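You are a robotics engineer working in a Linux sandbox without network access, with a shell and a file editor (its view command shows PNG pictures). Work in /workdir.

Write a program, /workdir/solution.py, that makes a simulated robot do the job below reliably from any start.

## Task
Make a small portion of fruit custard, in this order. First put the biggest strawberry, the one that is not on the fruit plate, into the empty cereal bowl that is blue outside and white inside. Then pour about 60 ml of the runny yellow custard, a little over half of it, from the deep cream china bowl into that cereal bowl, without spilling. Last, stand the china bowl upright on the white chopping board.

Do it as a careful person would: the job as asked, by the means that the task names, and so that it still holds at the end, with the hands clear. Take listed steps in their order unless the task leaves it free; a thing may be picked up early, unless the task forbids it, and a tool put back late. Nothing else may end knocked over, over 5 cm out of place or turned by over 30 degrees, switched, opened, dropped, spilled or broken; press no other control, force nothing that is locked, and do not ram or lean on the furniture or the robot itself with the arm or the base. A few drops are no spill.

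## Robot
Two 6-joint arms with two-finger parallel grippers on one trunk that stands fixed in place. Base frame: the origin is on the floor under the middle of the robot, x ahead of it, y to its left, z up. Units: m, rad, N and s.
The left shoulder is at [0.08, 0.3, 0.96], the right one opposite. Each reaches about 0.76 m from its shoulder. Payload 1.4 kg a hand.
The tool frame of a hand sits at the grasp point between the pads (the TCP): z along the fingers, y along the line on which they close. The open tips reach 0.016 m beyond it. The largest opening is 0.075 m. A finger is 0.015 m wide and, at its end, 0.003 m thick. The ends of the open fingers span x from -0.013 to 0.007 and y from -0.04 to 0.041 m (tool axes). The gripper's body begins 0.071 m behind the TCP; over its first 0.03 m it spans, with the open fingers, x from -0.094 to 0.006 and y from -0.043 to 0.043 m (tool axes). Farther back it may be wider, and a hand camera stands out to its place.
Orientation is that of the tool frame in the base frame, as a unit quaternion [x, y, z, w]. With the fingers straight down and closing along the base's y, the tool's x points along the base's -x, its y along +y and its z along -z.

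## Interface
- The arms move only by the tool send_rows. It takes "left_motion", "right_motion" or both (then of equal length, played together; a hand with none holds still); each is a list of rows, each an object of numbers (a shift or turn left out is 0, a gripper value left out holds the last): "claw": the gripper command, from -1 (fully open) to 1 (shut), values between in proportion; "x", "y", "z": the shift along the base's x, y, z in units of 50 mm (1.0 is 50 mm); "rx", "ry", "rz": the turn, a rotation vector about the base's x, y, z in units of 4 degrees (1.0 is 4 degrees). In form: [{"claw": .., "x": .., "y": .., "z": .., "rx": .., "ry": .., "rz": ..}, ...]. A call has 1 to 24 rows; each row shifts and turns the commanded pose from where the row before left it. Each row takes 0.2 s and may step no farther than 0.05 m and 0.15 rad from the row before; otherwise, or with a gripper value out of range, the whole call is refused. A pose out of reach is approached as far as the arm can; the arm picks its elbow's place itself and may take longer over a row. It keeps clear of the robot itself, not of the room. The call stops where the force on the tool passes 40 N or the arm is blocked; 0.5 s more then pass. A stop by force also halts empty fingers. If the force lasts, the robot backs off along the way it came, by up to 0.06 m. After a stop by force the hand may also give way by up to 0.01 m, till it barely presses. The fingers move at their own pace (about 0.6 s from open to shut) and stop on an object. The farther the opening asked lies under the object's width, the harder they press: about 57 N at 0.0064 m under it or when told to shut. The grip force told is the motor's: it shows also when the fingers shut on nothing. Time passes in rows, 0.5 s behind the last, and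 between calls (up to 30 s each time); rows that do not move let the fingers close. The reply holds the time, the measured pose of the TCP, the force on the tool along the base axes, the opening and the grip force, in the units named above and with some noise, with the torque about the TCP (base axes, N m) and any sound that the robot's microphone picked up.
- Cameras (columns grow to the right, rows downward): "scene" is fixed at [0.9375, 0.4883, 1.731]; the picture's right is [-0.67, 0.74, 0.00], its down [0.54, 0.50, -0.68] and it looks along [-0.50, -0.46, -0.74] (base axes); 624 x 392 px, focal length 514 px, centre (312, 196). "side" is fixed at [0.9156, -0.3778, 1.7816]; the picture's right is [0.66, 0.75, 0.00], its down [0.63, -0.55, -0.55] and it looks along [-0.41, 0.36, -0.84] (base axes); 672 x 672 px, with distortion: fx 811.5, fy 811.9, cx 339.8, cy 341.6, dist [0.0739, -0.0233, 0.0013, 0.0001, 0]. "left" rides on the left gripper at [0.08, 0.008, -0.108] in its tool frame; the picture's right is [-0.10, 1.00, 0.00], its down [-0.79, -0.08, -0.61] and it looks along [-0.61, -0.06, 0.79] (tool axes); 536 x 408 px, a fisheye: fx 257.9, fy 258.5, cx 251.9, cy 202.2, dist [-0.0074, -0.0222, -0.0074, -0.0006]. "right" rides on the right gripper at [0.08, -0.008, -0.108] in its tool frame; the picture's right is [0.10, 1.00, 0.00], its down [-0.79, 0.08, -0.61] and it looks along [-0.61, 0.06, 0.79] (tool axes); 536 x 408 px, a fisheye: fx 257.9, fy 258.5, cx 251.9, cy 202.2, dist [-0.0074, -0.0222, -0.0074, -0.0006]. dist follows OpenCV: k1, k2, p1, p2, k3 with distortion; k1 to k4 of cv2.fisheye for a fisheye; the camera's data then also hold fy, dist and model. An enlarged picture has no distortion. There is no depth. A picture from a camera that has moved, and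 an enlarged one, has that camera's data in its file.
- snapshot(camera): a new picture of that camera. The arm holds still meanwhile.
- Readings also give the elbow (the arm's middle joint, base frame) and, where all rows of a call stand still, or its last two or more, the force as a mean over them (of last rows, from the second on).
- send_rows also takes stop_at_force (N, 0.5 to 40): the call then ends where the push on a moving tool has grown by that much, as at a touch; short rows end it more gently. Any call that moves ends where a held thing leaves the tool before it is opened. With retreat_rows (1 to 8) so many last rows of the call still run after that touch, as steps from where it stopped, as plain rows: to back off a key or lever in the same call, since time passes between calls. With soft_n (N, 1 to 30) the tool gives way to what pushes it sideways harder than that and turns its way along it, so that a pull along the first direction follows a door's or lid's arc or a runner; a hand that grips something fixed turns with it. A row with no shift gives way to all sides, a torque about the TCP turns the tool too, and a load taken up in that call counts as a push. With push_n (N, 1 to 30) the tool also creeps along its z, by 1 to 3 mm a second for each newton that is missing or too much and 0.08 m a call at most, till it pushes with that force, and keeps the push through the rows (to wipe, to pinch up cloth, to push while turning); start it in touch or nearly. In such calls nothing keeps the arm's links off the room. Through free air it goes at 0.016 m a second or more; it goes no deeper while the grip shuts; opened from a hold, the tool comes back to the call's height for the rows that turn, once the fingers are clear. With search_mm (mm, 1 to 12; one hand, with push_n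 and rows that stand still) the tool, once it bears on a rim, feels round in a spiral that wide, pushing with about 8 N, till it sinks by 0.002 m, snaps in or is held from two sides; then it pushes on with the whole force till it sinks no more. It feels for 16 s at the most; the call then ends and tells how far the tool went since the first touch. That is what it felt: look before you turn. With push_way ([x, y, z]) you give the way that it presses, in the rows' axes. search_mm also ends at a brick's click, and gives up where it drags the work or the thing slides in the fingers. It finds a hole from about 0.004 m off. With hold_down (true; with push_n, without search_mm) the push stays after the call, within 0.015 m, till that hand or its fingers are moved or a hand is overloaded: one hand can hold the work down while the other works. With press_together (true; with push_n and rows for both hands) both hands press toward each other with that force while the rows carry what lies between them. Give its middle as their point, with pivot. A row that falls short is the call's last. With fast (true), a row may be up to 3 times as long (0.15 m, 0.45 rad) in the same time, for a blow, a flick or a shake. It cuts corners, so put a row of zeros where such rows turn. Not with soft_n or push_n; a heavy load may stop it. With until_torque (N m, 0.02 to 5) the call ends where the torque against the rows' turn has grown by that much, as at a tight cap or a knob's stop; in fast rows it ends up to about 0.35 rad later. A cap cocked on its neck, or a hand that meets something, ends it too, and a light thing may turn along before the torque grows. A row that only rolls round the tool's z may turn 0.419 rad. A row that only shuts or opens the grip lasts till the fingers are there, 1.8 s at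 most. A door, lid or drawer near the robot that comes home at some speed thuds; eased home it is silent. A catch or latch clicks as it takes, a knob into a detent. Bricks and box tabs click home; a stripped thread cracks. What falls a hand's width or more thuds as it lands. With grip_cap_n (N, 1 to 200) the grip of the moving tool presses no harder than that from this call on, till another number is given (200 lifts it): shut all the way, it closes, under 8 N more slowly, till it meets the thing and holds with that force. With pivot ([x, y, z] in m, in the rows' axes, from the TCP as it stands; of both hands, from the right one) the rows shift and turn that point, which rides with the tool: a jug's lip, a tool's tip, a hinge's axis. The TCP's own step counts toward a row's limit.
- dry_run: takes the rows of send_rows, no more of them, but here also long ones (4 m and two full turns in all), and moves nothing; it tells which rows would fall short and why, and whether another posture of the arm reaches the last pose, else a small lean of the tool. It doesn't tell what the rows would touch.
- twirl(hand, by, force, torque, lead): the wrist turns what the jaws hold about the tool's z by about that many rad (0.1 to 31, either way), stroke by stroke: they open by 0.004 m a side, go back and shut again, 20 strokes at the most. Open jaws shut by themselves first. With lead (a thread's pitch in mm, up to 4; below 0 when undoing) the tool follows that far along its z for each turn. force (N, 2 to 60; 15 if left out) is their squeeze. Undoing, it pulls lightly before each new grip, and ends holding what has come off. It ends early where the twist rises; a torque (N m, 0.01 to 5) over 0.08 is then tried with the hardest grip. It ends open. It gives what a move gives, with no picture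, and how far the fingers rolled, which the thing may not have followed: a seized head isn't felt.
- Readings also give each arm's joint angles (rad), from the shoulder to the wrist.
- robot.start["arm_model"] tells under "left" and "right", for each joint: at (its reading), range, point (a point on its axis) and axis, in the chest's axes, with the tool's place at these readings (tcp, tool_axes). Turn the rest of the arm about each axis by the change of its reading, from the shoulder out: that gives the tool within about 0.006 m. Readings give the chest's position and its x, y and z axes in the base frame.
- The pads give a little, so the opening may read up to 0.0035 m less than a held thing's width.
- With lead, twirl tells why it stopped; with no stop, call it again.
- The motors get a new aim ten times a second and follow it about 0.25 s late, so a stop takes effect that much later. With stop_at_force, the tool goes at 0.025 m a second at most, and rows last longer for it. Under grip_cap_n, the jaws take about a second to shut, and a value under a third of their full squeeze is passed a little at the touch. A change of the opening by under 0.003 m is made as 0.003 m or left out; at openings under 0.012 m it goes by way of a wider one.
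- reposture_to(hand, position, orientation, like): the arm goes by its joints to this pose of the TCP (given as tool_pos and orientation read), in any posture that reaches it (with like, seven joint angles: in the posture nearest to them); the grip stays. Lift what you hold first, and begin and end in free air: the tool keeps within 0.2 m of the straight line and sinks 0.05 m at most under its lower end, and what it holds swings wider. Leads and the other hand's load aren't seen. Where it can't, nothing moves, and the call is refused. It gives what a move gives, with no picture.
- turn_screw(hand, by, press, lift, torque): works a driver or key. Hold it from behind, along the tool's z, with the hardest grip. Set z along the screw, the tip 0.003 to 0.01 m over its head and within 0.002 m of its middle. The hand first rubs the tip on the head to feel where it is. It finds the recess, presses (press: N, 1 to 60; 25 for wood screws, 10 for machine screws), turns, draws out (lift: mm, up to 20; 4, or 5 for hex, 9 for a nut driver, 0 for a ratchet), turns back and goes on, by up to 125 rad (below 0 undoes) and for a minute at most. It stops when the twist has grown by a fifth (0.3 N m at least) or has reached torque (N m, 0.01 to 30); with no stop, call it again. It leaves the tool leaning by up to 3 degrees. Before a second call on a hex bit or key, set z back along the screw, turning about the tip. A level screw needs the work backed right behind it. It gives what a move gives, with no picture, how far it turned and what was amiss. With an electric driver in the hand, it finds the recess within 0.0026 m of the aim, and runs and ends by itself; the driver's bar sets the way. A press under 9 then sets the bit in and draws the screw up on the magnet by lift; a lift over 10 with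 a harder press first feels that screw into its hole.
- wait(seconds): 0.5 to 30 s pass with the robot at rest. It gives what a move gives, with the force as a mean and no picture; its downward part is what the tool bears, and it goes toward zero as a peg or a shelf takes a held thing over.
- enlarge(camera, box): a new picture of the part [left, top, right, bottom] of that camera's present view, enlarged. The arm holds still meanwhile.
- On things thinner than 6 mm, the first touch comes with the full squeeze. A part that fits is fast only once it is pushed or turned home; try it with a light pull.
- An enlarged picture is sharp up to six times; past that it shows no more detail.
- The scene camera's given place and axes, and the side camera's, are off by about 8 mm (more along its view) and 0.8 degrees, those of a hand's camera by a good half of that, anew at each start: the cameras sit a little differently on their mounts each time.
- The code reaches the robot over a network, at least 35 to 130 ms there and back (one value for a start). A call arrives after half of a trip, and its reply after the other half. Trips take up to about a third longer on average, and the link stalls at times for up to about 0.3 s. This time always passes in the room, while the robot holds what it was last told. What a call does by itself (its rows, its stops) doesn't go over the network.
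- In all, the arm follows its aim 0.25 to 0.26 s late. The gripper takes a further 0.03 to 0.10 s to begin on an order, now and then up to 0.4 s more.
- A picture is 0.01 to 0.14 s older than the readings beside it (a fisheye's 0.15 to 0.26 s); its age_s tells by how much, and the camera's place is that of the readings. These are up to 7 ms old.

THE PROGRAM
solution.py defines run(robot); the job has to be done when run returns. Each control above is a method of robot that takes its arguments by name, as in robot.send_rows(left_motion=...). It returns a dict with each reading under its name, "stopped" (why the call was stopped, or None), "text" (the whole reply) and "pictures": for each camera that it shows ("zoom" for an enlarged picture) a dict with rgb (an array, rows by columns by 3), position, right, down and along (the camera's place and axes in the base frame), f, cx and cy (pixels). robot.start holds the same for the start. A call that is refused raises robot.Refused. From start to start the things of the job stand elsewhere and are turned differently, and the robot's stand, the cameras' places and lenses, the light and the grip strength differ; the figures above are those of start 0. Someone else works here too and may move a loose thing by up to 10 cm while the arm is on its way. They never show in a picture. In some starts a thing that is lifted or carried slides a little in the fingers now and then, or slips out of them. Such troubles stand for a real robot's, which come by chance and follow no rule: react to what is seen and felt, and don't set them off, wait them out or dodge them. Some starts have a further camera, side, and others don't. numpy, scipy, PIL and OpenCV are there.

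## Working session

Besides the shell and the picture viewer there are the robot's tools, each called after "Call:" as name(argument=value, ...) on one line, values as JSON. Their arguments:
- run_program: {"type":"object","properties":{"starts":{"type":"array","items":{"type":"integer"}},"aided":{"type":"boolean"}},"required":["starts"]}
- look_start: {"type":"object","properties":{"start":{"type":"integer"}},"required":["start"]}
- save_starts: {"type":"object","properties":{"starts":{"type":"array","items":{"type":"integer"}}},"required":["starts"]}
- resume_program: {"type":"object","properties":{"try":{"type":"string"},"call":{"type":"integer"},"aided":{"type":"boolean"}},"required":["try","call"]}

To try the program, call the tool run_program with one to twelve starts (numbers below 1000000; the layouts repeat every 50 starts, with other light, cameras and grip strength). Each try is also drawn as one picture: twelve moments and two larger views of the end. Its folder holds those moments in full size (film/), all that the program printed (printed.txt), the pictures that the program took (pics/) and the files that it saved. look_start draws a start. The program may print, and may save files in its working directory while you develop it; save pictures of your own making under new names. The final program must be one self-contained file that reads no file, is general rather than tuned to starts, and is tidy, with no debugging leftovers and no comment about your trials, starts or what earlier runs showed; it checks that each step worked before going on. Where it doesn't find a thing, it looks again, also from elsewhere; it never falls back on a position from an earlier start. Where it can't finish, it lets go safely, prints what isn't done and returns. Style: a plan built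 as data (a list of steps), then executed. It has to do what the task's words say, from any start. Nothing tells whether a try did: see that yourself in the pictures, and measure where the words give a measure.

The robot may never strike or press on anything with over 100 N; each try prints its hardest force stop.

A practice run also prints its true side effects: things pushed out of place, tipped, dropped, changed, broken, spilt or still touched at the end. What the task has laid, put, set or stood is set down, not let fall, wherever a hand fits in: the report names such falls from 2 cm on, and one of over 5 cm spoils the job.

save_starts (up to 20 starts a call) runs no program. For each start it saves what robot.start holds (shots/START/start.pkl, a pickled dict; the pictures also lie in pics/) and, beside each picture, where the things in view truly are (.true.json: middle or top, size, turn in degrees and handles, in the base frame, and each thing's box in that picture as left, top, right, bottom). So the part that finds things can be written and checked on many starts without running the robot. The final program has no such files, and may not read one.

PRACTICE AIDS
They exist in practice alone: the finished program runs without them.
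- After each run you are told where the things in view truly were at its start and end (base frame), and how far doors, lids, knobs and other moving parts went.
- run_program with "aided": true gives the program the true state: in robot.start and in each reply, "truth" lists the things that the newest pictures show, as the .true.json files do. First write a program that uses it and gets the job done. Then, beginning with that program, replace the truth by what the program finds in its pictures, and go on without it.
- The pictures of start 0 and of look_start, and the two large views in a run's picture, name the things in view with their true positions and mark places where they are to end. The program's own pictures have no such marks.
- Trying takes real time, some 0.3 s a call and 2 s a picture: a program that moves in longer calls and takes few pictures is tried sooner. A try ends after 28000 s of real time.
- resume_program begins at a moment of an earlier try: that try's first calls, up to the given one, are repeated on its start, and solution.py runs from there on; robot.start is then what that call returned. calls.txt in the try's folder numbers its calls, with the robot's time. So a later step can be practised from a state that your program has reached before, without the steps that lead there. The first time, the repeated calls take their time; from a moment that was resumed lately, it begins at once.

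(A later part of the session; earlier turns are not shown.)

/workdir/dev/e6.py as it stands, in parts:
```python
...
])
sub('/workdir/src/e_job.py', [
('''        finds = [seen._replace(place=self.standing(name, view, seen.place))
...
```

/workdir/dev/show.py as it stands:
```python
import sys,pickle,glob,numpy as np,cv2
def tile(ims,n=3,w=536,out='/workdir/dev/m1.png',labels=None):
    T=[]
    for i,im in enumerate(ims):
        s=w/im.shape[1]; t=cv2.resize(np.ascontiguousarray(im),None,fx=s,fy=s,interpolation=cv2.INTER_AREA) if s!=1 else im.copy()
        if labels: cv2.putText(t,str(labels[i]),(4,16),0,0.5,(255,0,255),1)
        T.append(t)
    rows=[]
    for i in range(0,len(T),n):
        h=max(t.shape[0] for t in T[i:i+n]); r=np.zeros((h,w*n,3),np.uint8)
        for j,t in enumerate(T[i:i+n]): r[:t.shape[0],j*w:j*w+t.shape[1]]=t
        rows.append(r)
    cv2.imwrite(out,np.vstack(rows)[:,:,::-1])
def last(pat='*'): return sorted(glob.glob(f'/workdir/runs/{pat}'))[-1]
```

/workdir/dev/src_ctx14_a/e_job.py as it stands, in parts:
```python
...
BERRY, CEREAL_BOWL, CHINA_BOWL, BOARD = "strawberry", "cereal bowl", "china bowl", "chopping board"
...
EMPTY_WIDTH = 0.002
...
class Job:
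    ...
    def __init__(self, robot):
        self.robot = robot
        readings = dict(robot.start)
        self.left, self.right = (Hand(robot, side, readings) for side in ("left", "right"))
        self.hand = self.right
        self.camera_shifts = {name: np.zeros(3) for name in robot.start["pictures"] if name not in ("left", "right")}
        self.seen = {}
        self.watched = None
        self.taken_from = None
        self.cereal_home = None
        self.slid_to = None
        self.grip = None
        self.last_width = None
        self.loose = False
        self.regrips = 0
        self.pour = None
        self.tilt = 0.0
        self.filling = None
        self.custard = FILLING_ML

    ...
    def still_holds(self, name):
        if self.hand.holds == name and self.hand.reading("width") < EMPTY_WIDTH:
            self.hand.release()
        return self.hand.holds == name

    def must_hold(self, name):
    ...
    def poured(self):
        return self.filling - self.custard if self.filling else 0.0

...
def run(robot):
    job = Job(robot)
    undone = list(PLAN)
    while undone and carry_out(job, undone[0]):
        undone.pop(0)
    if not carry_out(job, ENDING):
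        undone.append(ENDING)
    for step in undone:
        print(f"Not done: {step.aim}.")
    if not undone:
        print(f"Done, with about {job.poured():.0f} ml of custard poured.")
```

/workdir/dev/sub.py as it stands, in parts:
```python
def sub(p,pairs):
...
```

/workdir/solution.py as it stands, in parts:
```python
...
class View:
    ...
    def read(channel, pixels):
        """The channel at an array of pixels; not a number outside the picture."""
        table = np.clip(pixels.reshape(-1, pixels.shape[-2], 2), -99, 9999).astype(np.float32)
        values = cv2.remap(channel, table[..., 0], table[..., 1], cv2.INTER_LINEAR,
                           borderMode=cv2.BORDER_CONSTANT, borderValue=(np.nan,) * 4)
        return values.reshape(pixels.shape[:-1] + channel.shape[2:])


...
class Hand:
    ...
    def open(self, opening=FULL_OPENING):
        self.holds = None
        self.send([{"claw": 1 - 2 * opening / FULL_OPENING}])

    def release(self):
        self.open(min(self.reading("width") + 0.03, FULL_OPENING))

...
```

Call:
run_program(starts=[870703,452578,32614,505820,629604,901060,634479,750280,81231,382563,365000,954987])

```text
start 870703: the program ran to its end; ended at 278 s after 230 calls; force stops 0; side effects: none; picture: runs/087_start870703/film.png
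truly, at the start (base frame, m): big strawberry middle [0.428, -0.006, 0.918], turned 68.0 degrees; cereal bowl middle [0.612, -0.039, 0.934], turned -104.0 degrees; deep china bowl middle [0.554, -0.32, 0.926], turned 128.0 degrees; chopping board top [0.476, 0.314, 0.912], turned 98.0 degrees; chopping board middle [0.476, 0.314, 0.906], turned 98.0 degrees; top counter drawer middle [0.632, -0.25, 0.771], slid to 0.0 (shut 0.0, open 0.475); spoon middle [0.682, -0.315, 0.909], turned 85.0 degrees; kitchen scale tare button middle [0.708, 0.289, 0.919], slid to -0.0 (shut 0.0, open 0.002); baking cupboard door middle [0.434, 0.363, 0.506], turned to 0.0 degrees (shut 0.0, open 108.0); second counter drawer middle [0.632, -0.25, 0.629], slid to 0.0 (shut 0.0, open 0.475)
truly, at the end (base frame, m): big strawberry middle [0.631, -0.028, 0.928], turned 54.0 degrees; cereal bowl middle [0.612, -0.039, 0.934], turned -104.0 degrees; deep china bowl middle [0.481, 0.252, 0.938], turned 179.0 degrees; chopping board top [0.476, 0.314, 0.912], turned 98.0 degrees; chopping board middle [0.476, 0.314, 0.906], turned 98.0 degrees; spoon middle [0.682, -0.315, 0.909], turned 85.0 degrees; top counter drawer middle [0.632, -0.25, 0.771], slid to 0.0 (shut 0.0, open 0.475); kitchen scale tare button middle [0.708, 0.289, 0.919], slid to -0.0 (shut 0.0, open 0.002)
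truly, parts that move: top counter drawer slides from 0 (shut) to 475 (open) mm: 0 at the start, 0 to 0 on the way, 0 at the end; kitchen scale tare button slides from 0 (shut) to 2 (open) mm: -0 at the start, -0 to -0 on the way, -0 at the end; baking cupboard door turns from 0 (shut) to 108 (open) degrees: 0 at the start, 0 to 0 on the way, 0 at the end; second counter drawer slides from 0 (shut) to 475 (open) mm: 0 at the start, 0 to 0 on the way, 0 at the end
Done, with about 59 ml of custard poured.

start 452578: the program ran to its end; ended at 172 s after 140 calls; force stops 0; side effects: none; picture: runs/087_start452578/film.png
truly, at the start (base frame, m): big strawberry middle [0.413, -0.118, 0.918], turned -97.0 degrees; cereal bowl middle [0.613, -0.042, 0.934], turned 1.0 degrees; deep china bowl middle [0.446, -0.291, 0.926], turned -85.0 degrees; chopping board top [0.501, 0.277, 0.912], turned -106.0 degrees; chopping board middle [0.501, 0.277, 0.906], turned -106.0 degrees; top counter drawer middle [0.632, -0.25, 0.771], slid to 0.0 (shut 0.0, open 0.475); spoon middle [0.682, -0.315, 0.909], turned 85.0 degrees; kitchen scale tare button middle [0.708, 0.289, 0.919], slid to -0.0 (shut 0.0, open 0.002); baking cupboard door middle [0.434, 0.363, 0.506], turned to 0.0 degrees (shut 0.0, open 108.0); second counter drawer middle [0.632, -0.25, 0.629], slid to 0.0 (shut 0.0, open 0.475)
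truly, at the end (base frame, m): big strawberry middle [0.619, -0.043, 0.927], turned -33.0 degrees; cereal bowl middle [0.613, -0.042, 0.934], turned 1.0 degrees; deep china bowl middle [0.47, 0.221, 0.938], turned -35.0 degrees; chopping board top [0.501, 0.277, 0.912], turned -106.0 degrees; chopping board middle [0.501, 0.277, 0.906], turned -106.0 degrees
truly, parts that move: top counter drawer slides from 0 (shut) to 475 (open) mm: 0 at the start, 0 to 0 on the way, 0 at the end; kitchen scale tare button slides from 0 (shut) to 2 (open) mm: -0 at the start, -0 to -0 on the way, -0 at the end; baking cupboard door turns from 0 (shut) to 108 (open) degrees: 0 at the start, 0 to 0 on the way, 0 at the end; second counter drawer slides from 0 (shut) to 475 (open) mm: 0 at the start, 0 to 0 on the way, 0 at the end
Done, with about 57 ml of custard poured.

start 32614: the program ran to its end; ended at 222 s after 187 calls; force stops 0; side effects: none; picture: runs/087_start32614/film.png
truly, at the start (base frame, m): big strawberry middle [0.467, -0.027, 0.918], turned 27.0 degrees; cereal bowl middle [0.605, -0.088, 0.934], turned -3.0 degrees; deep china bowl middle [0.544, -0.352, 0.926], turned -26.0 degrees; chopping board top [0.527, 0.185, 0.912], turned -103.0 degrees; chopping board middle [0.527, 0.185, 0.906], turned -103.0 degrees; top counter drawer middle [0.632, -0.25, 0.771], slid to 0.0 (shut 0.0, open 0.475); spoon middle [0.682, -0.315, 0.909], turned 85.0 degrees; kitchen scale tare button middle [0.708, 0.289, 0.919], slid to -0.0 (shut 0.0, open 0.002); baking cupboard door middle [0.434, 0.363, 0.506], turned to 0.0 degrees (shut 0.0, open 108.0); second counter drawer middle [0.632, -0.25, 0.629], slid to 0.0 (shut 0.0,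 open 0.475)
truly, at the end (base frame, m): big strawberry middle [0.622, -0.075, 0.926], turned 12.0 degrees; cereal bowl middle [0.605, -0.088, 0.934], turned -3.0 degrees; deep china bowl middle [0.532, 0.117, 0.938], turned 27.0 degrees; chopping board top [0.527, 0.185, 0.912], turned -103.0 degrees; chopping board middle [0.527, 0.185, 0.906], turned -103.0 degrees; spoon middle [0.682, -0.315, 0.909], turned 85.0 degrees; top counter drawer middle [0.632, -0.25, 0.771], slid to 0.0 (shut 0.0, open 0.475)
truly, parts that move: top counter drawer slides from 0 (shut) to 475 (open) mm: 0 at the start, 0 to 0 on the way, 0 at the end; kitchen scale tare button slides from 0 (shut) to 2 (open) mm: -0 at the start, -0 to -0 on the way, -0 at the end; baking cupboard door turns from 0 (shut) to 108 (open) degrees: 0 at the start, 0 to 0 on the way, 0 at the end; second counter drawer slides from 0 (shut) to 475 (open) mm: 0 at the start, 0 to 0 on the way, 0 at the end
Done, with about 59 ml of custard poured.

start 505820: the program ran to its end; ended at 199 s after 167 calls; force stops 0; side effects: none; picture: runs/087_start505820/film.png
truly, at the start (base frame, m): big strawberry middle [0.505, 0.008, 0.918], turned -151.0 degrees; cereal bowl middle [0.632, -0.066, 0.934], turned 84.0 degrees; deep china bowl middle [0.564, -0.283, 0.926], turned -168.0 degrees; chopping board top [0.556, 0.276, 0.912], turned -67.0 degrees; chopping board middle [0.556, 0.276, 0.906], turned -67.0 degrees; top counter drawer middle [0.682, -0.25, 0.771], slid to 0.0 (shut 0.0, open 0.475); spoon middle [0.732, -0.315, 0.909], turned 85.0 degrees; second counter drawer middle [0.682, -0.25, 0.629], slid to 0.0 (shut 0.0, open 0.475); baking cupboard door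 middle [0.484, 0.363, 0.506], turned to 0.0 degrees (shut 0.0, open 108.0); glass sugar bowl middle [0.82, -0.188, 0.926], turned -90.0 degrees
truly, at the end (base frame, m): big strawberry middle [0.651, -0.063, 0.926], turned -169.0 degrees; cereal bowl middle [0.632, -0.066, 0.934], turned 84.0 degrees; deep china bowl middle [0.573, 0.189, 0.938], turned -127.0 degrees; chopping board top [0.556, 0.276, 0.912], turned -67.0 degrees; chopping board middle [0.556, 0.276, 0.906], turned -67.0 degrees; spoon middle [0.732, -0.315, 0.909], turned 85.0 degrees; top counter drawer middle [0.682, -0.25, 0.771], slid to 0.0 (shut 0.0, open 0.475)
truly, parts that move: top counter drawer slides from 0 (shut) to 475 (open) mm: 0 at the start, 0 to 0 on the way, 0 at the end; second counter drawer slides from 0 (shut) to 475 (open) mm: 0 at the start, 0 to 0 on the way, 0 at the end; baking cupboard door turns from 0 (shut) to 108 (open) degrees: 0 at the start, 0 to 0 on the way, 0 at the end; kitchen scale tare button slides from 0 (shut) to 2 (open) mm: -0 at the start, -0 to -0 on the way, -0 at the end
Done, with about 63 ml of custard poured.

start 629604: the program ran to its end; ended at 198 s after 165 calls; force stops 0; side effects: none; picture: runs/087_start629604/film.png
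truly, at the start (base frame, m): big strawberry middle [0.422, -0.009, 0.918], turned -34.0 degrees; cereal bowl middle [0.592, -0.145, 0.934], turned -90.0 degrees; deep china bowl middle [0.495, -0.332, 0.926], turned 149.0 degrees; chopping board top [0.492, 0.227, 0.912], turned 69.0 degrees; chopping board middle [0.492, 0.227, 0.906], turned 69.0 degrees; top counter drawer middle [0.632, -0.3, 0.771], slid to 0.0 (shut 0.0, open 0.475); spoon middle [0.682, -0.365, 0.909], turned 85.0 degrees; baking cupboard door middle [0.434, 0.313, 0.506], turned to 0.0 degrees (shut 0.0, open 108.0); kitchen scale tare button middle [0.708, 0.239, 0.919], slid to -0.0 (shut 0.0, open 0.002); second counter drawer middle [0.632, -0.3, 0.629], slid to 0.0 (shut 0.0, open 0.475)
truly, at the end (base frame, m): big strawberry middle [0.606, -0.135, 0.926], turned -55.0 degrees; cereal bowl middle [0.592, -0.145, 0.934], turned -90.0 degrees; deep china bowl middle [0.487, 0.155, 0.938], turned -159.0 degrees; chopping board top [0.492, 0.227, 0.912], turned 69.0 degrees; chopping board middle [0.492, 0.227, 0.906], turned 69.0 degrees; spoon middle [0.682, -0.365, 0.909], turned 85.0 degrees; top counter drawer middle [0.632, -0.3, 0.771], slid to 0.0 (shut 0.0, open 0.475)
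truly, parts that move: top counter drawer slides from 0 (shut) to 475 (open) mm: 0 at the start, 0 to 0 on the way, 0 at the end; baking cupboard door turns from 0 (shut) to 108 (open) degrees: 0 at the start, 0 to 0 on the way, 0 at the end; kitchen scale tare button slides from 0 (shut) to 2 (open) mm: -0 at the start, -0 to -0 on the way, -0 at the end; second counter drawer slides from 0 (shut) to 475 (open) mm: 0 at the start, 0 to 0 on the way, 0 at the end
Done, with about 59 ml of custard poured.

start 901060: the program ran to its end; ended at 246 s after 214 calls; force stops 0; side effects: none; picture: runs/087_start901060/film.png
truly, at the start (base frame, m): big strawberry middle [0.465, -0.183, 0.918], turned 156.0 degrees; cereal bowl middle [0.642, -0.145, 0.934], turned -90.0 degrees; deep china bowl middle [0.531, -0.306, 0.926], turned -17.0 degrees; chopping board top [0.557, 0.106, 0.912], turned 98.0 degrees; chopping board middle [0.557, 0.106, 0.906], turned 98.0 degrees; kitchen scale tare button middle [0.758, 0.239, 0.919], slid to -0.0 (shut 0.0, open 0.002); top counter drawer middle [0.682, -0.3, 0.771], slid to 0.0 (shut 0.0, open 0.475); baking cupboard door middle [0.484, 0.313, 0.506], turned to 0.0 degrees (shut 0.0, open 108.0); spoon middle [0.732, -0.365, 0.909], turned 85.0 degrees; kitchen scale middle [0.84, 0.3, 0.909], turned -86.0 degrees
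truly, at the end (base frame, m): big strawberry middle [0.663, -0.14, 0.926], turned 151.0 degrees; cereal bowl middle [0.642, -0.145, 0.934], turned -90.0 degrees; deep china bowl middle [0.586, 0.047, 0.938], turned 16.0 degrees; chopping board top [0.557, 0.106, 0.912], turned 99.0 degrees; chopping board middle [0.557, 0.106, 0.906], turned 99.0 degrees; kitchen scale tare button middle [0.758, 0.239, 0.919], slid to -0.0 (shut 0.0, open 0.002)
truly, parts that move: kitchen scale tare button slides from 0 (shut) to 2 (open) mm: -0 at the start, -0 to -0 on the way, -0 at the end; top counter drawer slides from 0 (shut) to 475 (open) mm: 0 at the start, 0 to 0 on the way, 0 at the end; baking cupboard door turns from 0 (shut) to 108 (open) degrees: 0 at the start, 0 to 0 on the way, 0 at the end; second counter drawer slides from 0 (shut) to 475 (open) mm: 0 at the start, 0 to 0 on the way, 0 at the end
Done, with about 58 ml of custard poured.

start 634479: the program ran to its end; ended at 199 s after 159 calls; force stops 0; side effects: none; picture: runs/087_start634479/film.png
truly, at the start (base frame, m): big strawberry middle [0.395, -0.104, 0.918], turned -110.0 degrees; cereal bowl middle [0.516, -0.039, 0.934], turned -89.0 degrees; deep china bowl middle [0.419, -0.219, 0.926], turned 116.0 degrees; chopping board top [0.455, 0.225, 0.912], turned -105.0 degrees; chopping board middle [0.455, 0.225, 0.906], turned -105.0 degrees; top counter drawer middle [0.582, -0.2, 0.771], slid to 0.0 (shut 0.0, open 0.475); kitchen scale tare button middle [0.658, 0.339, 0.919], slid to -0.0 (shut 0.0, open 0.002); spoon middle [0.632, -0.265, 0.909], turned 85.0 degrees; baking cupboard door middle [0.384, 0.413, 0.506], turned to 0.0 degrees (shut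 0.0, open 108.0); whisk middle [0.675, -0.53, 0.927], turned 86.0 degrees; second counter drawer middle [0.582, -0.2, 0.629], slid to 0.0 (shut 0.0, open 0.475); kitchen scale middle [0.74, 0.4, 0.909], turned -86.0 degrees
truly, at the end (base frame, m): big strawberry middle [0.53, -0.028, 0.926], turned 174.0 degrees; cereal bowl middle [0.516, -0.039, 0.934], turned -89.0 degrees; deep china bowl middle [0.453, 0.164, 0.938], turned 155.0 degrees; chopping board top [0.455, 0.225, 0.912], turned -105.0 degrees; chopping board middle [0.455, 0.225, 0.906], turned -105.0 degrees; spoon middle [0.632, -0.265, 0.909], turned 85.0 degrees
truly, parts that move: top counter drawer slides from 0 (shut) to 475 (open) mm: 0 at the start, 0 to 0 on the way, 0 at the end; kitchen scale tare button slides from 0 (shut) to 2 (open) mm: -0 at the start, -0 to -0 on the way, -0 at the end; baking cupboard door turns from 0 (shut) to 108 (open) degrees: 0 at the start, 0 to 0 on the way, 0 at the end; second counter drawer slides from 0 (shut) to 475 (open) mm: 0 at the start, 0 to 0 on the way, 0 at the end
Done, with about 62 ml of custard poured.

start 750280: the program ran to its end; ended at 285 s after 223 calls; force stops 0; side effects: none; picture: runs/087_start750280/film.png
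truly, at the start (base frame, m): big strawberry middle [0.434, -0.055, 0.918], turned -169.0 degrees; cereal bowl middle [0.586, -0.104, 0.934], turned 166.0 degrees; deep china bowl middle [0.556, -0.391, 0.926], turned 130.0 degrees; chopping board top [0.516, 0.156, 0.912], turned 91.0 degrees; chopping board middle [0.516, 0.156, 0.906], turned 91.0 degrees; top counter drawer middle [0.632, -0.3, 0.771], slid to 0.0 (shut 0.0, open 0.475); spoon middle [0.682, -0.365, 0.909], turned 85.0 degrees; baking cupboard door middle [0.434, 0.313, 0.506], turned to 0.0 degrees (shut 0.0, open 108.0); kitchen scale tare button middle [0.708, 0.239, 0.919], slid to -0.0 (shut 0.0, open 0.002); second counter drawer middle [0.632, -0.3, 0.629], slid to 0.0 (shut 0.0, open 0.475)
truly, at the end (base frame, m): big strawberry middle [0.6, -0.103, 0.926], turned 179.0 degrees; cereal bowl middle [0.586, -0.104, 0.934], turned 166.0 degrees; deep china bowl middle [0.537, 0.087, 0.938], turned 168.0 degrees; chopping board top [0.516, 0.156, 0.912], turned 91.0 degrees; chopping board middle [0.516, 0.156, 0.906], turned 91.0 degrees; spoon middle [0.682, -0.365, 0.909], turned 85.0 degrees; top counter drawer middle [0.632, -0.3, 0.771], slid to 0.0 (shut 0.0, open 0.475)
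truly, parts that move: top counter drawer slides from 0 (shut) to 475 (open) mm: 0 at the start, 0 to 0 on the way, 0 at the end; baking cupboard door turns from 0 (shut) to 108 (open) degrees: 0 at the start, 0 to 0 on the way, 0 at the end; kitchen scale tare button slides from 0 (shut) to 2 (open) mm: -0 at the start, -0 to -0 on the way, -0 at the end; second counter drawer slides from 0 (shut) to 475 (open) mm: 0 at the start, 0 to 0 on the way, 0 at the end
Trouble while trying to pour 60 ml of custard into the cereal bowl: the grip on the china bowl gives way.
Trouble while trying to pour 60 ml of custard into the cereal bowl: the china bowl has slid too far in the fingers.
Done, with about 56 ml of custard poured.

start 81231: the program ran to its end; ended at 212 s after 163 calls; force stops 0; side effects: none; picture: runs/087_start81231/film.png
truly, at the start (base frame, m): big strawberry middle [0.413, -0.089, 0.918], turned 123.0 degrees; cereal bowl middle [0.537, -0.063, 0.934], turned -85.0 degrees; deep china bowl middle [0.454, -0.324, 0.926], turned 24.0 degrees; chopping board top [0.438, 0.228, 0.912], turned -78.0 degrees; top counter drawer middle [0.582, -0.25, 0.771], slid to 0.0 (shut 0.0, open 0.475); chopping board middle [0.438, 0.228, 0.906], turned -78.0 degrees; spoon middle [0.632, -0.315, 0.909], turned 85.0 degrees; second counter drawer middle [0.582, -0.25, 0.629], slid to 0.0 (shut 0.0, open 0.475); glass sugar bowl middle [0.72, -0.188, 0.926], turned -90.0 degrees
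truly, at the end (base frame, m): big strawberry middle [0.555, -0.054, 0.926], turned 141.0 degrees; cereal bowl middle [0.537, -0.063, 0.934], turned -85.0 degrees; deep china bowl middle [0.472, 0.167, 0.938], turned 76.0 degrees; chopping board top [0.438, 0.228, 0.912], turned -78.0 degrees; spoon middle [0.632, -0.315, 0.909], turned 85.0 degrees; top counter drawer middle [0.582, -0.25, 0.771], slid to 0.0 (shut 0.0, open 0.475)
truly, parts that move: top counter drawer slides from 0 (shut) to 475 (open) mm: 0 at the start, 0 to 0 on the way, 0 at the end; second counter drawer slides from 0 (shut) to 475 (open) mm: 0 at the start, 0 to 0 on the way, 0 at the end; kitchen scale tare button slides from 0 (shut) to 2 (open) mm: -0 at the start, -0 to -0 on the way, -0 at the end
Done, with about 61 ml of custard poured.

start 382563: the program ran to its end; ended at 482 s after 431 calls; force stops 0; side effects: none; picture: runs/087_start382563/film.png
truly, at the start (base frame, m): big strawberry middle [0.534, -0.033, 0.918], turned -53.0 degrees; cereal bowl middle [0.673, -0.085, 0.934], turned 179.0 degrees; deep china bowl middle [0.587, -0.309, 0.926], turned 177.0 degrees; chopping board top [0.562, 0.242, 0.912], turned 97.0 degrees; chopping board middle [0.562, 0.242, 0.906], turned 97.0 degrees; top counter drawer middle [0.682, -0.3, 0.771], slid to 0.0 (shut 0.0, open 0.475); spoon middle [0.732, -0.365, 0.909], turned 85.0 degrees; kitchen scale tare button middle [0.758, 0.239, 0.919], slid to -0.0 (shut 0.0, open 0.002); second counter drawer middle [0.682, -0.3, 0.629], slid to 0.0 (shut 0.0, open 0.475); baking cupboard door middle [0.484, 0.313, 0.506], turned to 0.0 degrees (shut 0.0, open 108.0); glass sugar bowl middle [0.82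, -0.238, 0.926], turned -90.0 degrees; kitchen scale middle [0.84, 0.3, 0.909], turned -86.0 degrees
truly, at the end (base frame, m): big strawberry middle [0.694, -0.075, 0.928], turned -58.0 degrees; cereal bowl middle [0.673, -0.085, 0.934], turned 179.0 degrees; deep china bowl middle [0.535, 0.16, 0.938], turned -161.0 degrees; chopping board top [0.562, 0.242, 0.912], turned 97.0 degrees; chopping board middle [0.562, 0.242, 0.906], turned 97.0 degrees; spoon middle [0.732, -0.365, 0.909], turned 85.0 degrees; kitchen scale tare button middle [0.758, 0.239, 0.919], slid to -0.0 (shut 0.0, open 0.002); top counter drawer middle [0.682, -0.3, 0.771], slid to 0.0 (shut 0.0, open 0.475)
truly, parts that move: top counter drawer slides from 0 (shut) to 475 (open) mm: 0 at the start, 0 to 0 on the way, 0 at the end; kitchen scale tare button slides from 0 (shut) to 2 (open) mm: -0 at the start, -0 to -0 on the way, -0 at the end; second counter drawer slides from 0 (shut) to 475 (open) mm: 0 at the start, 0 to 0 on the way, 0 at the end; baking cupboard door turns from 0 (shut) to 108 (open) degrees: 0 at the start, 0 to 0 on the way, 0 at the end
Trouble while trying to pour 60 ml of custard into the cereal bowl: the china bowl has slid too far in the fingers.
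Trouble while trying to pour 60 ml of custard into the cereal bowl: the china bowl has slid too far in the fingers.
Trouble while trying to pour 60 ml of custard into the cereal bowl: the china bowl has slid too far in the fingers.
Done, with about 58 ml of custard poured.

start 365000: the program ran to its end; ended at 288 s after 247 calls; force stops 0; side effects: spilled 16 ml or g; something was spilt; picture: runs/087_start365000/film.png
truly, at the start (base frame, m): big strawberry middle [0.505, -0.17, 0.918], turned -6.0 degrees; cereal bowl middle [0.646, -0.075, 0.934], turned 9.0 degrees; deep china bowl middle [0.555, -0.327, 0.926], turned -87.0 degrees; chopping board top [0.566, 0.301, 0.912], turned -70.0 degrees; chopping board middle [0.566, 0.301, 0.906], turned -70.0 degrees; top counter drawer middle [0.682, -0.25, 0.771], slid to 0.0 (shut 0.0, open 0.475); spoon middle [0.732, -0.315, 0.909], turned 85.0 degrees; second counter drawer middle [0.682, -0.25, 0.629], slid to 0.0 (shut 0.0, open 0.475); baking cupboard door middle [0.484, 0.363, 0.506], turned to 0.0 degrees (shut 0.0, open 108.0); glass sugar bowl middle [0.82, -0.188, 0.926], turned -90.0 degrees
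truly, at the end (base frame, m): big strawberry middle [0.667, -0.073, 0.927], turned -35.0 degrees; cereal bowl middle [0.646, -0.075, 0.934], turned 9.0 degrees; deep china bowl middle [0.571, 0.236, 0.938], turned -22.0 degrees; chopping board top [0.566, 0.301, 0.912], turned -70.0 degrees; chopping board middle [0.566, 0.301, 0.906], turned -70.0 degrees; spoon middle [0.732, -0.315, 0.909], turned 85.0 degrees; top counter drawer middle [0.682, -0.25, 0.771], slid to 0.0 (shut 0.0, open 0.475)
truly, parts that move: top counter drawer slides from 0 (shut) to 475 (open) mm: 0 at the start, 0 to 0 on the way, 0 at the end; second counter drawer slides from 0 (shut) to 475 (open) mm: 0 at the start, 0 to 0 on the way, 0 at the end; baking cupboard door turns from 0 (shut) to 108 (open) degrees: 0 at the start, 0 to 0 on the way, 0 at the end; kitchen scale tare button slides from 0 (shut) to 2 (open) mm: -0 at the start, -0 to -0 on the way, -0 at the end
Trouble while trying to pour 60 ml of custard into the cereal bowl: the right arm was stopped: stopped in row 13 (right hand): the held thing left the tool; the commanded pose is now the measured one.
Done, with about 58 ml of custard poured.

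start 954987: the program ran to its end; ended at 181 s after 138 calls; force stops 0; side effects: none; picture: runs/087_start954987/film.png
truly, at the start (base frame, m): big strawberry middle [0.496, 0.068, 0.918], turned 42.0 degrees; cereal bowl middle [0.601, -0.057, 0.934], turned -2.0 degrees; deep china bowl middle [0.454, -0.266, 0.926], turned -61.0 degrees; chopping board top [0.512, 0.349, 0.912], turned 90.0 degrees; chopping board middle [0.512, 0.349, 0.906], turned 90.0 degrees; top counter drawer middle [0.632, -0.25, 0.771], slid to 0.0 (shut 0.0, open 0.475); spoon middle [0.682, -0.315, 0.909], turned 85.0 degrees; kitchen scale tare button middle [0.708, 0.289, 0.919], slid to -0.0 (shut 0.0, open 0.002); baking cupboard door middle [0.434, 0.363, 0.506], turned to 0.0 degrees (shut 0.0, open 108.0); second counter drawer middle [0.632, -0.25, 0.629], slid to 0.0 (shut 0.0, open 0.475)
truly, at the end (base frame, m): big strawberry middle [0.611, -0.052, 0.926], turned 26.0 degrees; cereal bowl middle [0.601, -0.057, 0.934], turned -2.0 degrees; deep china bowl middle [0.476, 0.253, 0.938], turned -11.0 degrees; chopping board top [0.512, 0.349, 0.912], turned 90.0 degrees; chopping board middle [0.512, 0.349, 0.906], turned 90.0 degrees; spoon middle [0.682, -0.315, 0.909], turned 85.0 degrees; top counter drawer middle [0.632, -0.25, 0.771], slid to 0.0 (shut 0.0, open 0.475); kitchen scale tare button middle [0.708, 0.289, 0.919], slid to -0.0 (shut 0.0, open 0.002)
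truly, parts that move: top counter drawer slides from 0 (shut) to 475 (open) mm: 0 at the start, 0 to 0 on the way, 0 at the end; kitchen scale tare button slides from 0 (shut) to 2 (open) mm: -0 at the start, -0 to -0 on the way, -0 at the end; baking cupboard door turns from 0 (shut) to 108 (open) degrees: 0 at the start, 0 to 0 on the way, 0 at the end; second counter drawer slides from 0 (shut) to 475 (open) mm: 0 at the start, 0 to 0 on the way, 0 at the end
Done, with about 57 ml of custard poured.
```

```bash
cd /workdir; python3 dev/endcheck.py 087; cat dev/endcheck.py
```

```text
087_start32614 fit 0.83 under the line 84 ml, less berry 75 ml | Done, with about 59 ml of custard poured.
087_start365000 fit 0.82 under the line 78 ml, less berry 69 ml | Done, with about 58 ml of custard poured.
087_start382563 fit 0.78 under the line 81 ml, less berry 72 ml | Done, with about 58 ml of custard poured.
087_start452578 fit 0.82 under the line 80 ml, less berry 72 ml | Done, with about 57 ml of custard poured.
087_start505820 fit 0.80 under the line 84 ml, less berry 75 ml | Done, with about 63 ml of custard poured.
087_start629604 fit 0.84 under the line 82 ml, less berry 74 ml | Done, with about 59 ml of custard poured.
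087_start634479 fit 0.78 under the line 84 ml, less berry 75 ml | Done, with about 62 ml of custard poured.
087_start750280 fit 0.82 under the line 78 ml, less berry 70 ml | Done, with about 56 ml of custard poured.
087_start81231 fit 0.82 under the line 83 ml, less berry 74 ml | Done, with about 61 ml of custard poured.
087_start870703 fit 0.82 under the line 80 ml, less berry 72 ml | Done, with about 59 ml of custard poured.
087_start901060 fit 0.74 under the line 80 ml, less berry 72 ml | Done, with about 58 ml of custard poured.
087_start954987 fit 0.76 under the line 80 ml, less berry 72 ml | Done, with about 57 ml of custard poured.
"""endcheck.py RUNPREFIX: custard in the cereal bowl from the last close-up, and a tile of the end pictures."""
import sys,glob,json,numpy as np,cv2
sys.path.insert(0,'/workdir'); sys.path.insert(0,'/workdir/dev')
import solution as S
from show import tile
ims=[];labels=[]
for d in sorted(glob.glob(f'/workdir/runs/{sys.argv[1]}*')):
    z=sorted(glob.glob(d+'/pics/*_zoom.png'),key=lambda p:int(p.split('/')[-1].split('_')[0]))[-1]
    pic=json.load(open(z[:-3]+'json')); pic['rgb']=cv2.imread(z)[:,:,::-1].copy()
    v=S.View(pic)
    c=(v.size/2-v.centre)/v.focal; ray=v.axes@np.array([c[0],c[1],1.0])
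    n=int(z.split('/')[-1].split('_')[0])
    w=[p for p in sorted(glob.glob(d+'/pics/*_left.png')) if int(p.split('/')[-1].split('_')[0])<n][-1]
    wp=json.load(open(w[:-3]+'json')); wp['rgb']=cv2.imread(w)[:,:,::-1].copy()
    rough=S.find_cereal(S.View(wp),v.position+ray*(S.CEREAL_Z-v.position[2])/ray[2])
    best=S.fit_cereal(v,rough,(0.005,0.003,0.002,0.001))
    ml=S.custard_in(v,S.CEREAL,best,best.axis)
    depth=S.CEREAL.level_of(ml)-S.CEREAL.floor if ml else 0
    r=S.BERRY_RADIUS; cap=np.pi*depth**2*(r-depth/3)*1e6
    said=open(d+'/printed.txt').read().strip().split('\n')[-1]
    print(d.split('/')[-1],'fit %.2f'%best.support,'under the line %.0f ml, less berry %.0f ml'%(ml or 0,(ml or 0)-cap),'|',said)
    film=cv2.imread(sorted(glob.glob(d+'/film/*.png'))[-1])[:,:,::-1]
    h=280; a=cv2.resize(film,(int(film.shape[1]*h/film.shape[0]),h),interpolation=cv2.INTER_AREA)
    b=cv2.resize(pic['rgb'],(h,h),interpolation=cv2.INTER_AREA)
    ims.append(np.hstack([a,b])); labels.append(d.split('start')[-1])
tile(ims,n=3,w=620,labels=labels)
```

View /workdir/runs/087_start365000/film.png

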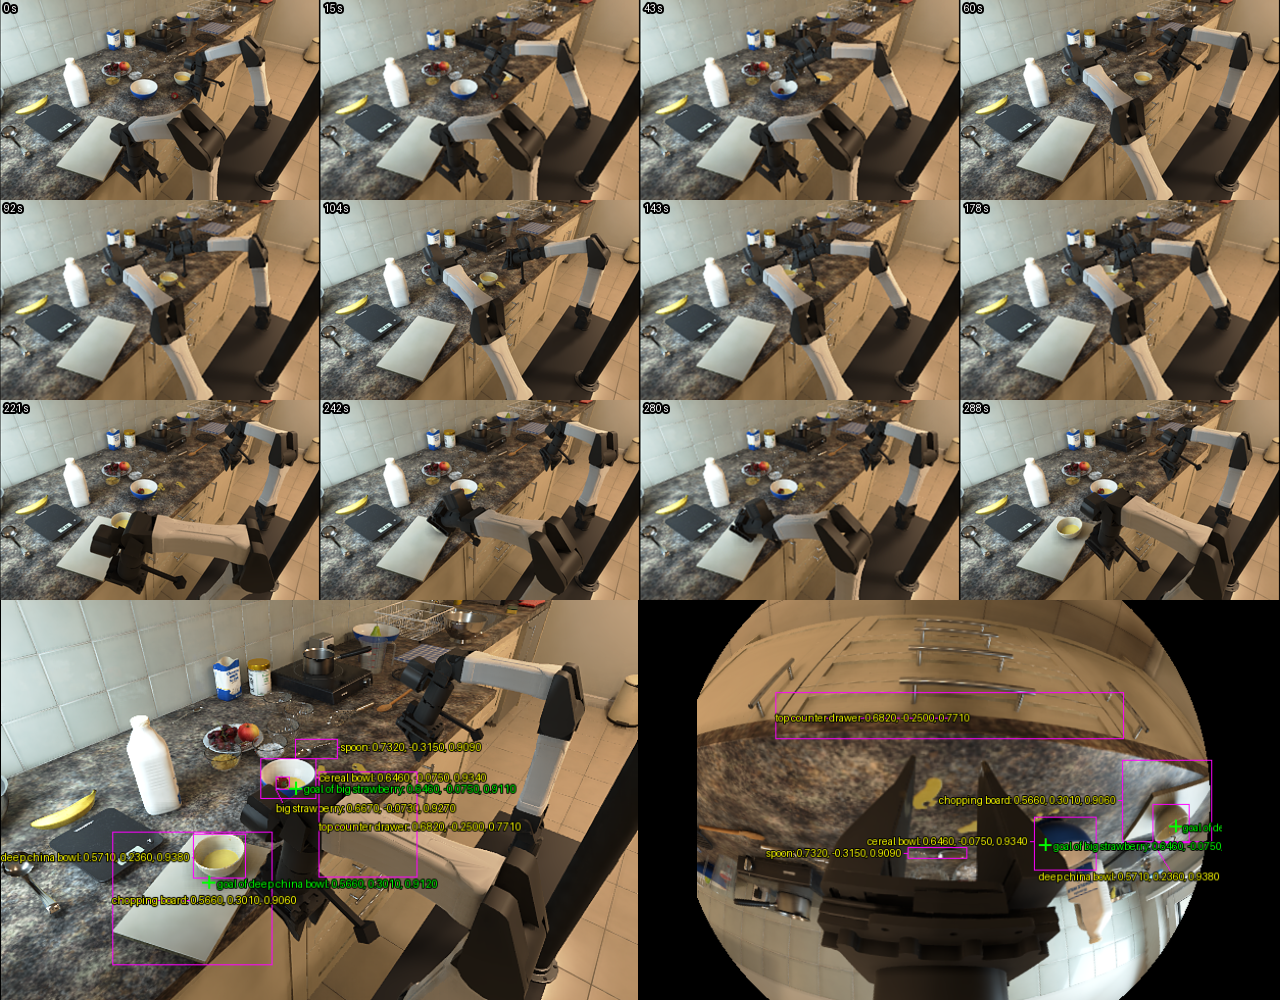

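View /workdir/dev/m1.png

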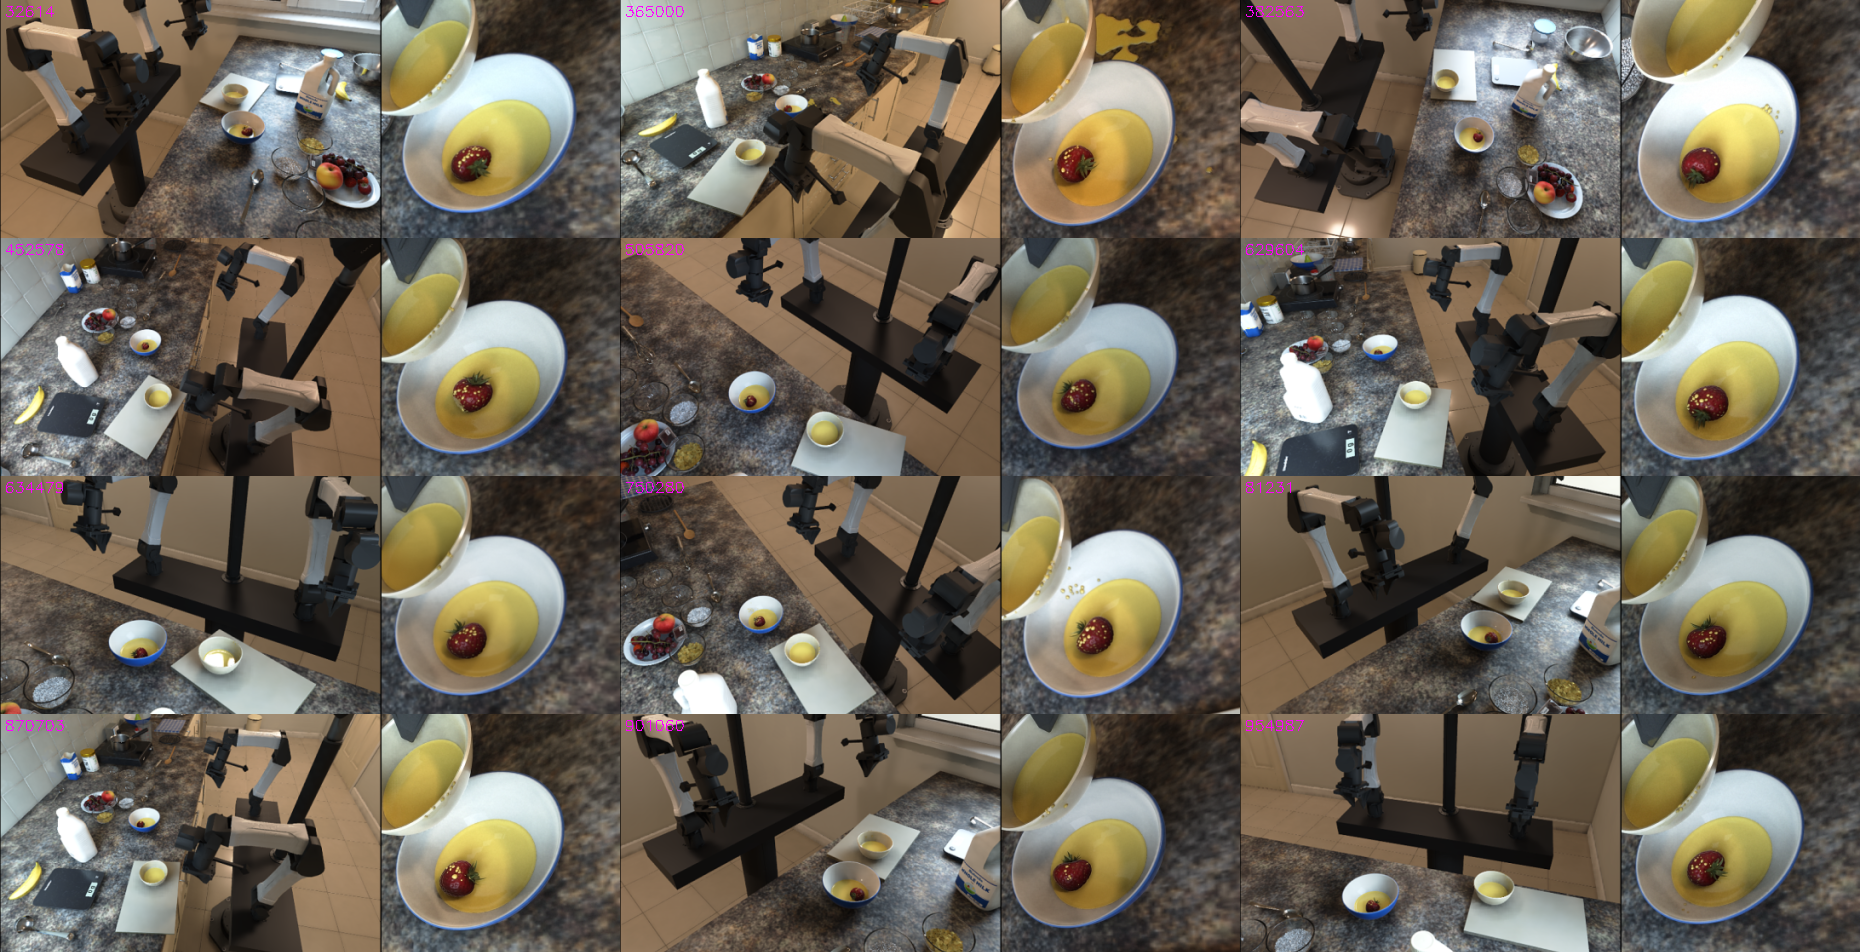

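```bash
cd /workdir; python3 - <<'E'
import sys; sys.path.insert(0,'dev')
from sub import sub
sub('src/e_job.py',[
("""        self.regrips = 0
""","""        self.regrips = 0
        self.slipped_out = set()
"""),
("""< EMPTY_WIDTH:
            self.hand.release()
""","""< EMPTY_WIDTH:
            self.slipped_out.add(name)
            self.hand.release()
"""),
("""        print(f"Done, with about {job.poured():.0f} ml of custard poured.")
""","""        print(f"All steps are done, with about {job.poured():.0f} ml of custard poured.")
    if CHINA_BOWL in job.slipped_out:
        print("The china bowl slipped out of the fingers on the way, so custard may have been spilt.")
"""),
])
E
sh dev/build.sh; awk 'length>120' solution.py; python3 -c "import ast;ast.parse(open('solution.py').read())"; tail -16 solution.py
cp solution.py dev/solution_final_v4.py; rm -rf dev/src_ctx14_b; cp -r src dev/src_ctx14_b
python3 - <<'E'
import random,glob
used={int(d.split('start')[-1]) for d in glob.glob('/workdir/runs/*_start*')}
r=random.SystemRandom(); out=[]
while len(out)<12:
    n=r.randrange(1000000)
    if n not in used and n%50!=32 and n%50 not in [o%50 for o in out]: out.append(n)
print(out,[o%50 for o in out])
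E
```

```text
1648 solution.py
    return False


def run(robot):
    job = Job(robot)
    undone = list(PLAN)
    while undone and carry_out(job, undone[0]):
        undone.pop(0)
    if not carry_out(job, ENDING):
        undone.append(ENDING)
    for step in undone:
        print(f"Not done: {step.aim}.")
    if not undone:
        print(f"All steps are done, with about {job.poured():.0f} ml of custard poured.")
    if CHINA_BOWL in job.slipped_out:
        print("The china bowl slipped out of the fingers on the way, so custard may have been spilt.")
[917446, 124341, 89488, 904990, 573703, 793367, 845857, 399012, 225029, 314743, 549528, 44531] [46, 41, 38, 40, 3, 17, 7, 12, 29, 43, 28, 31]
```

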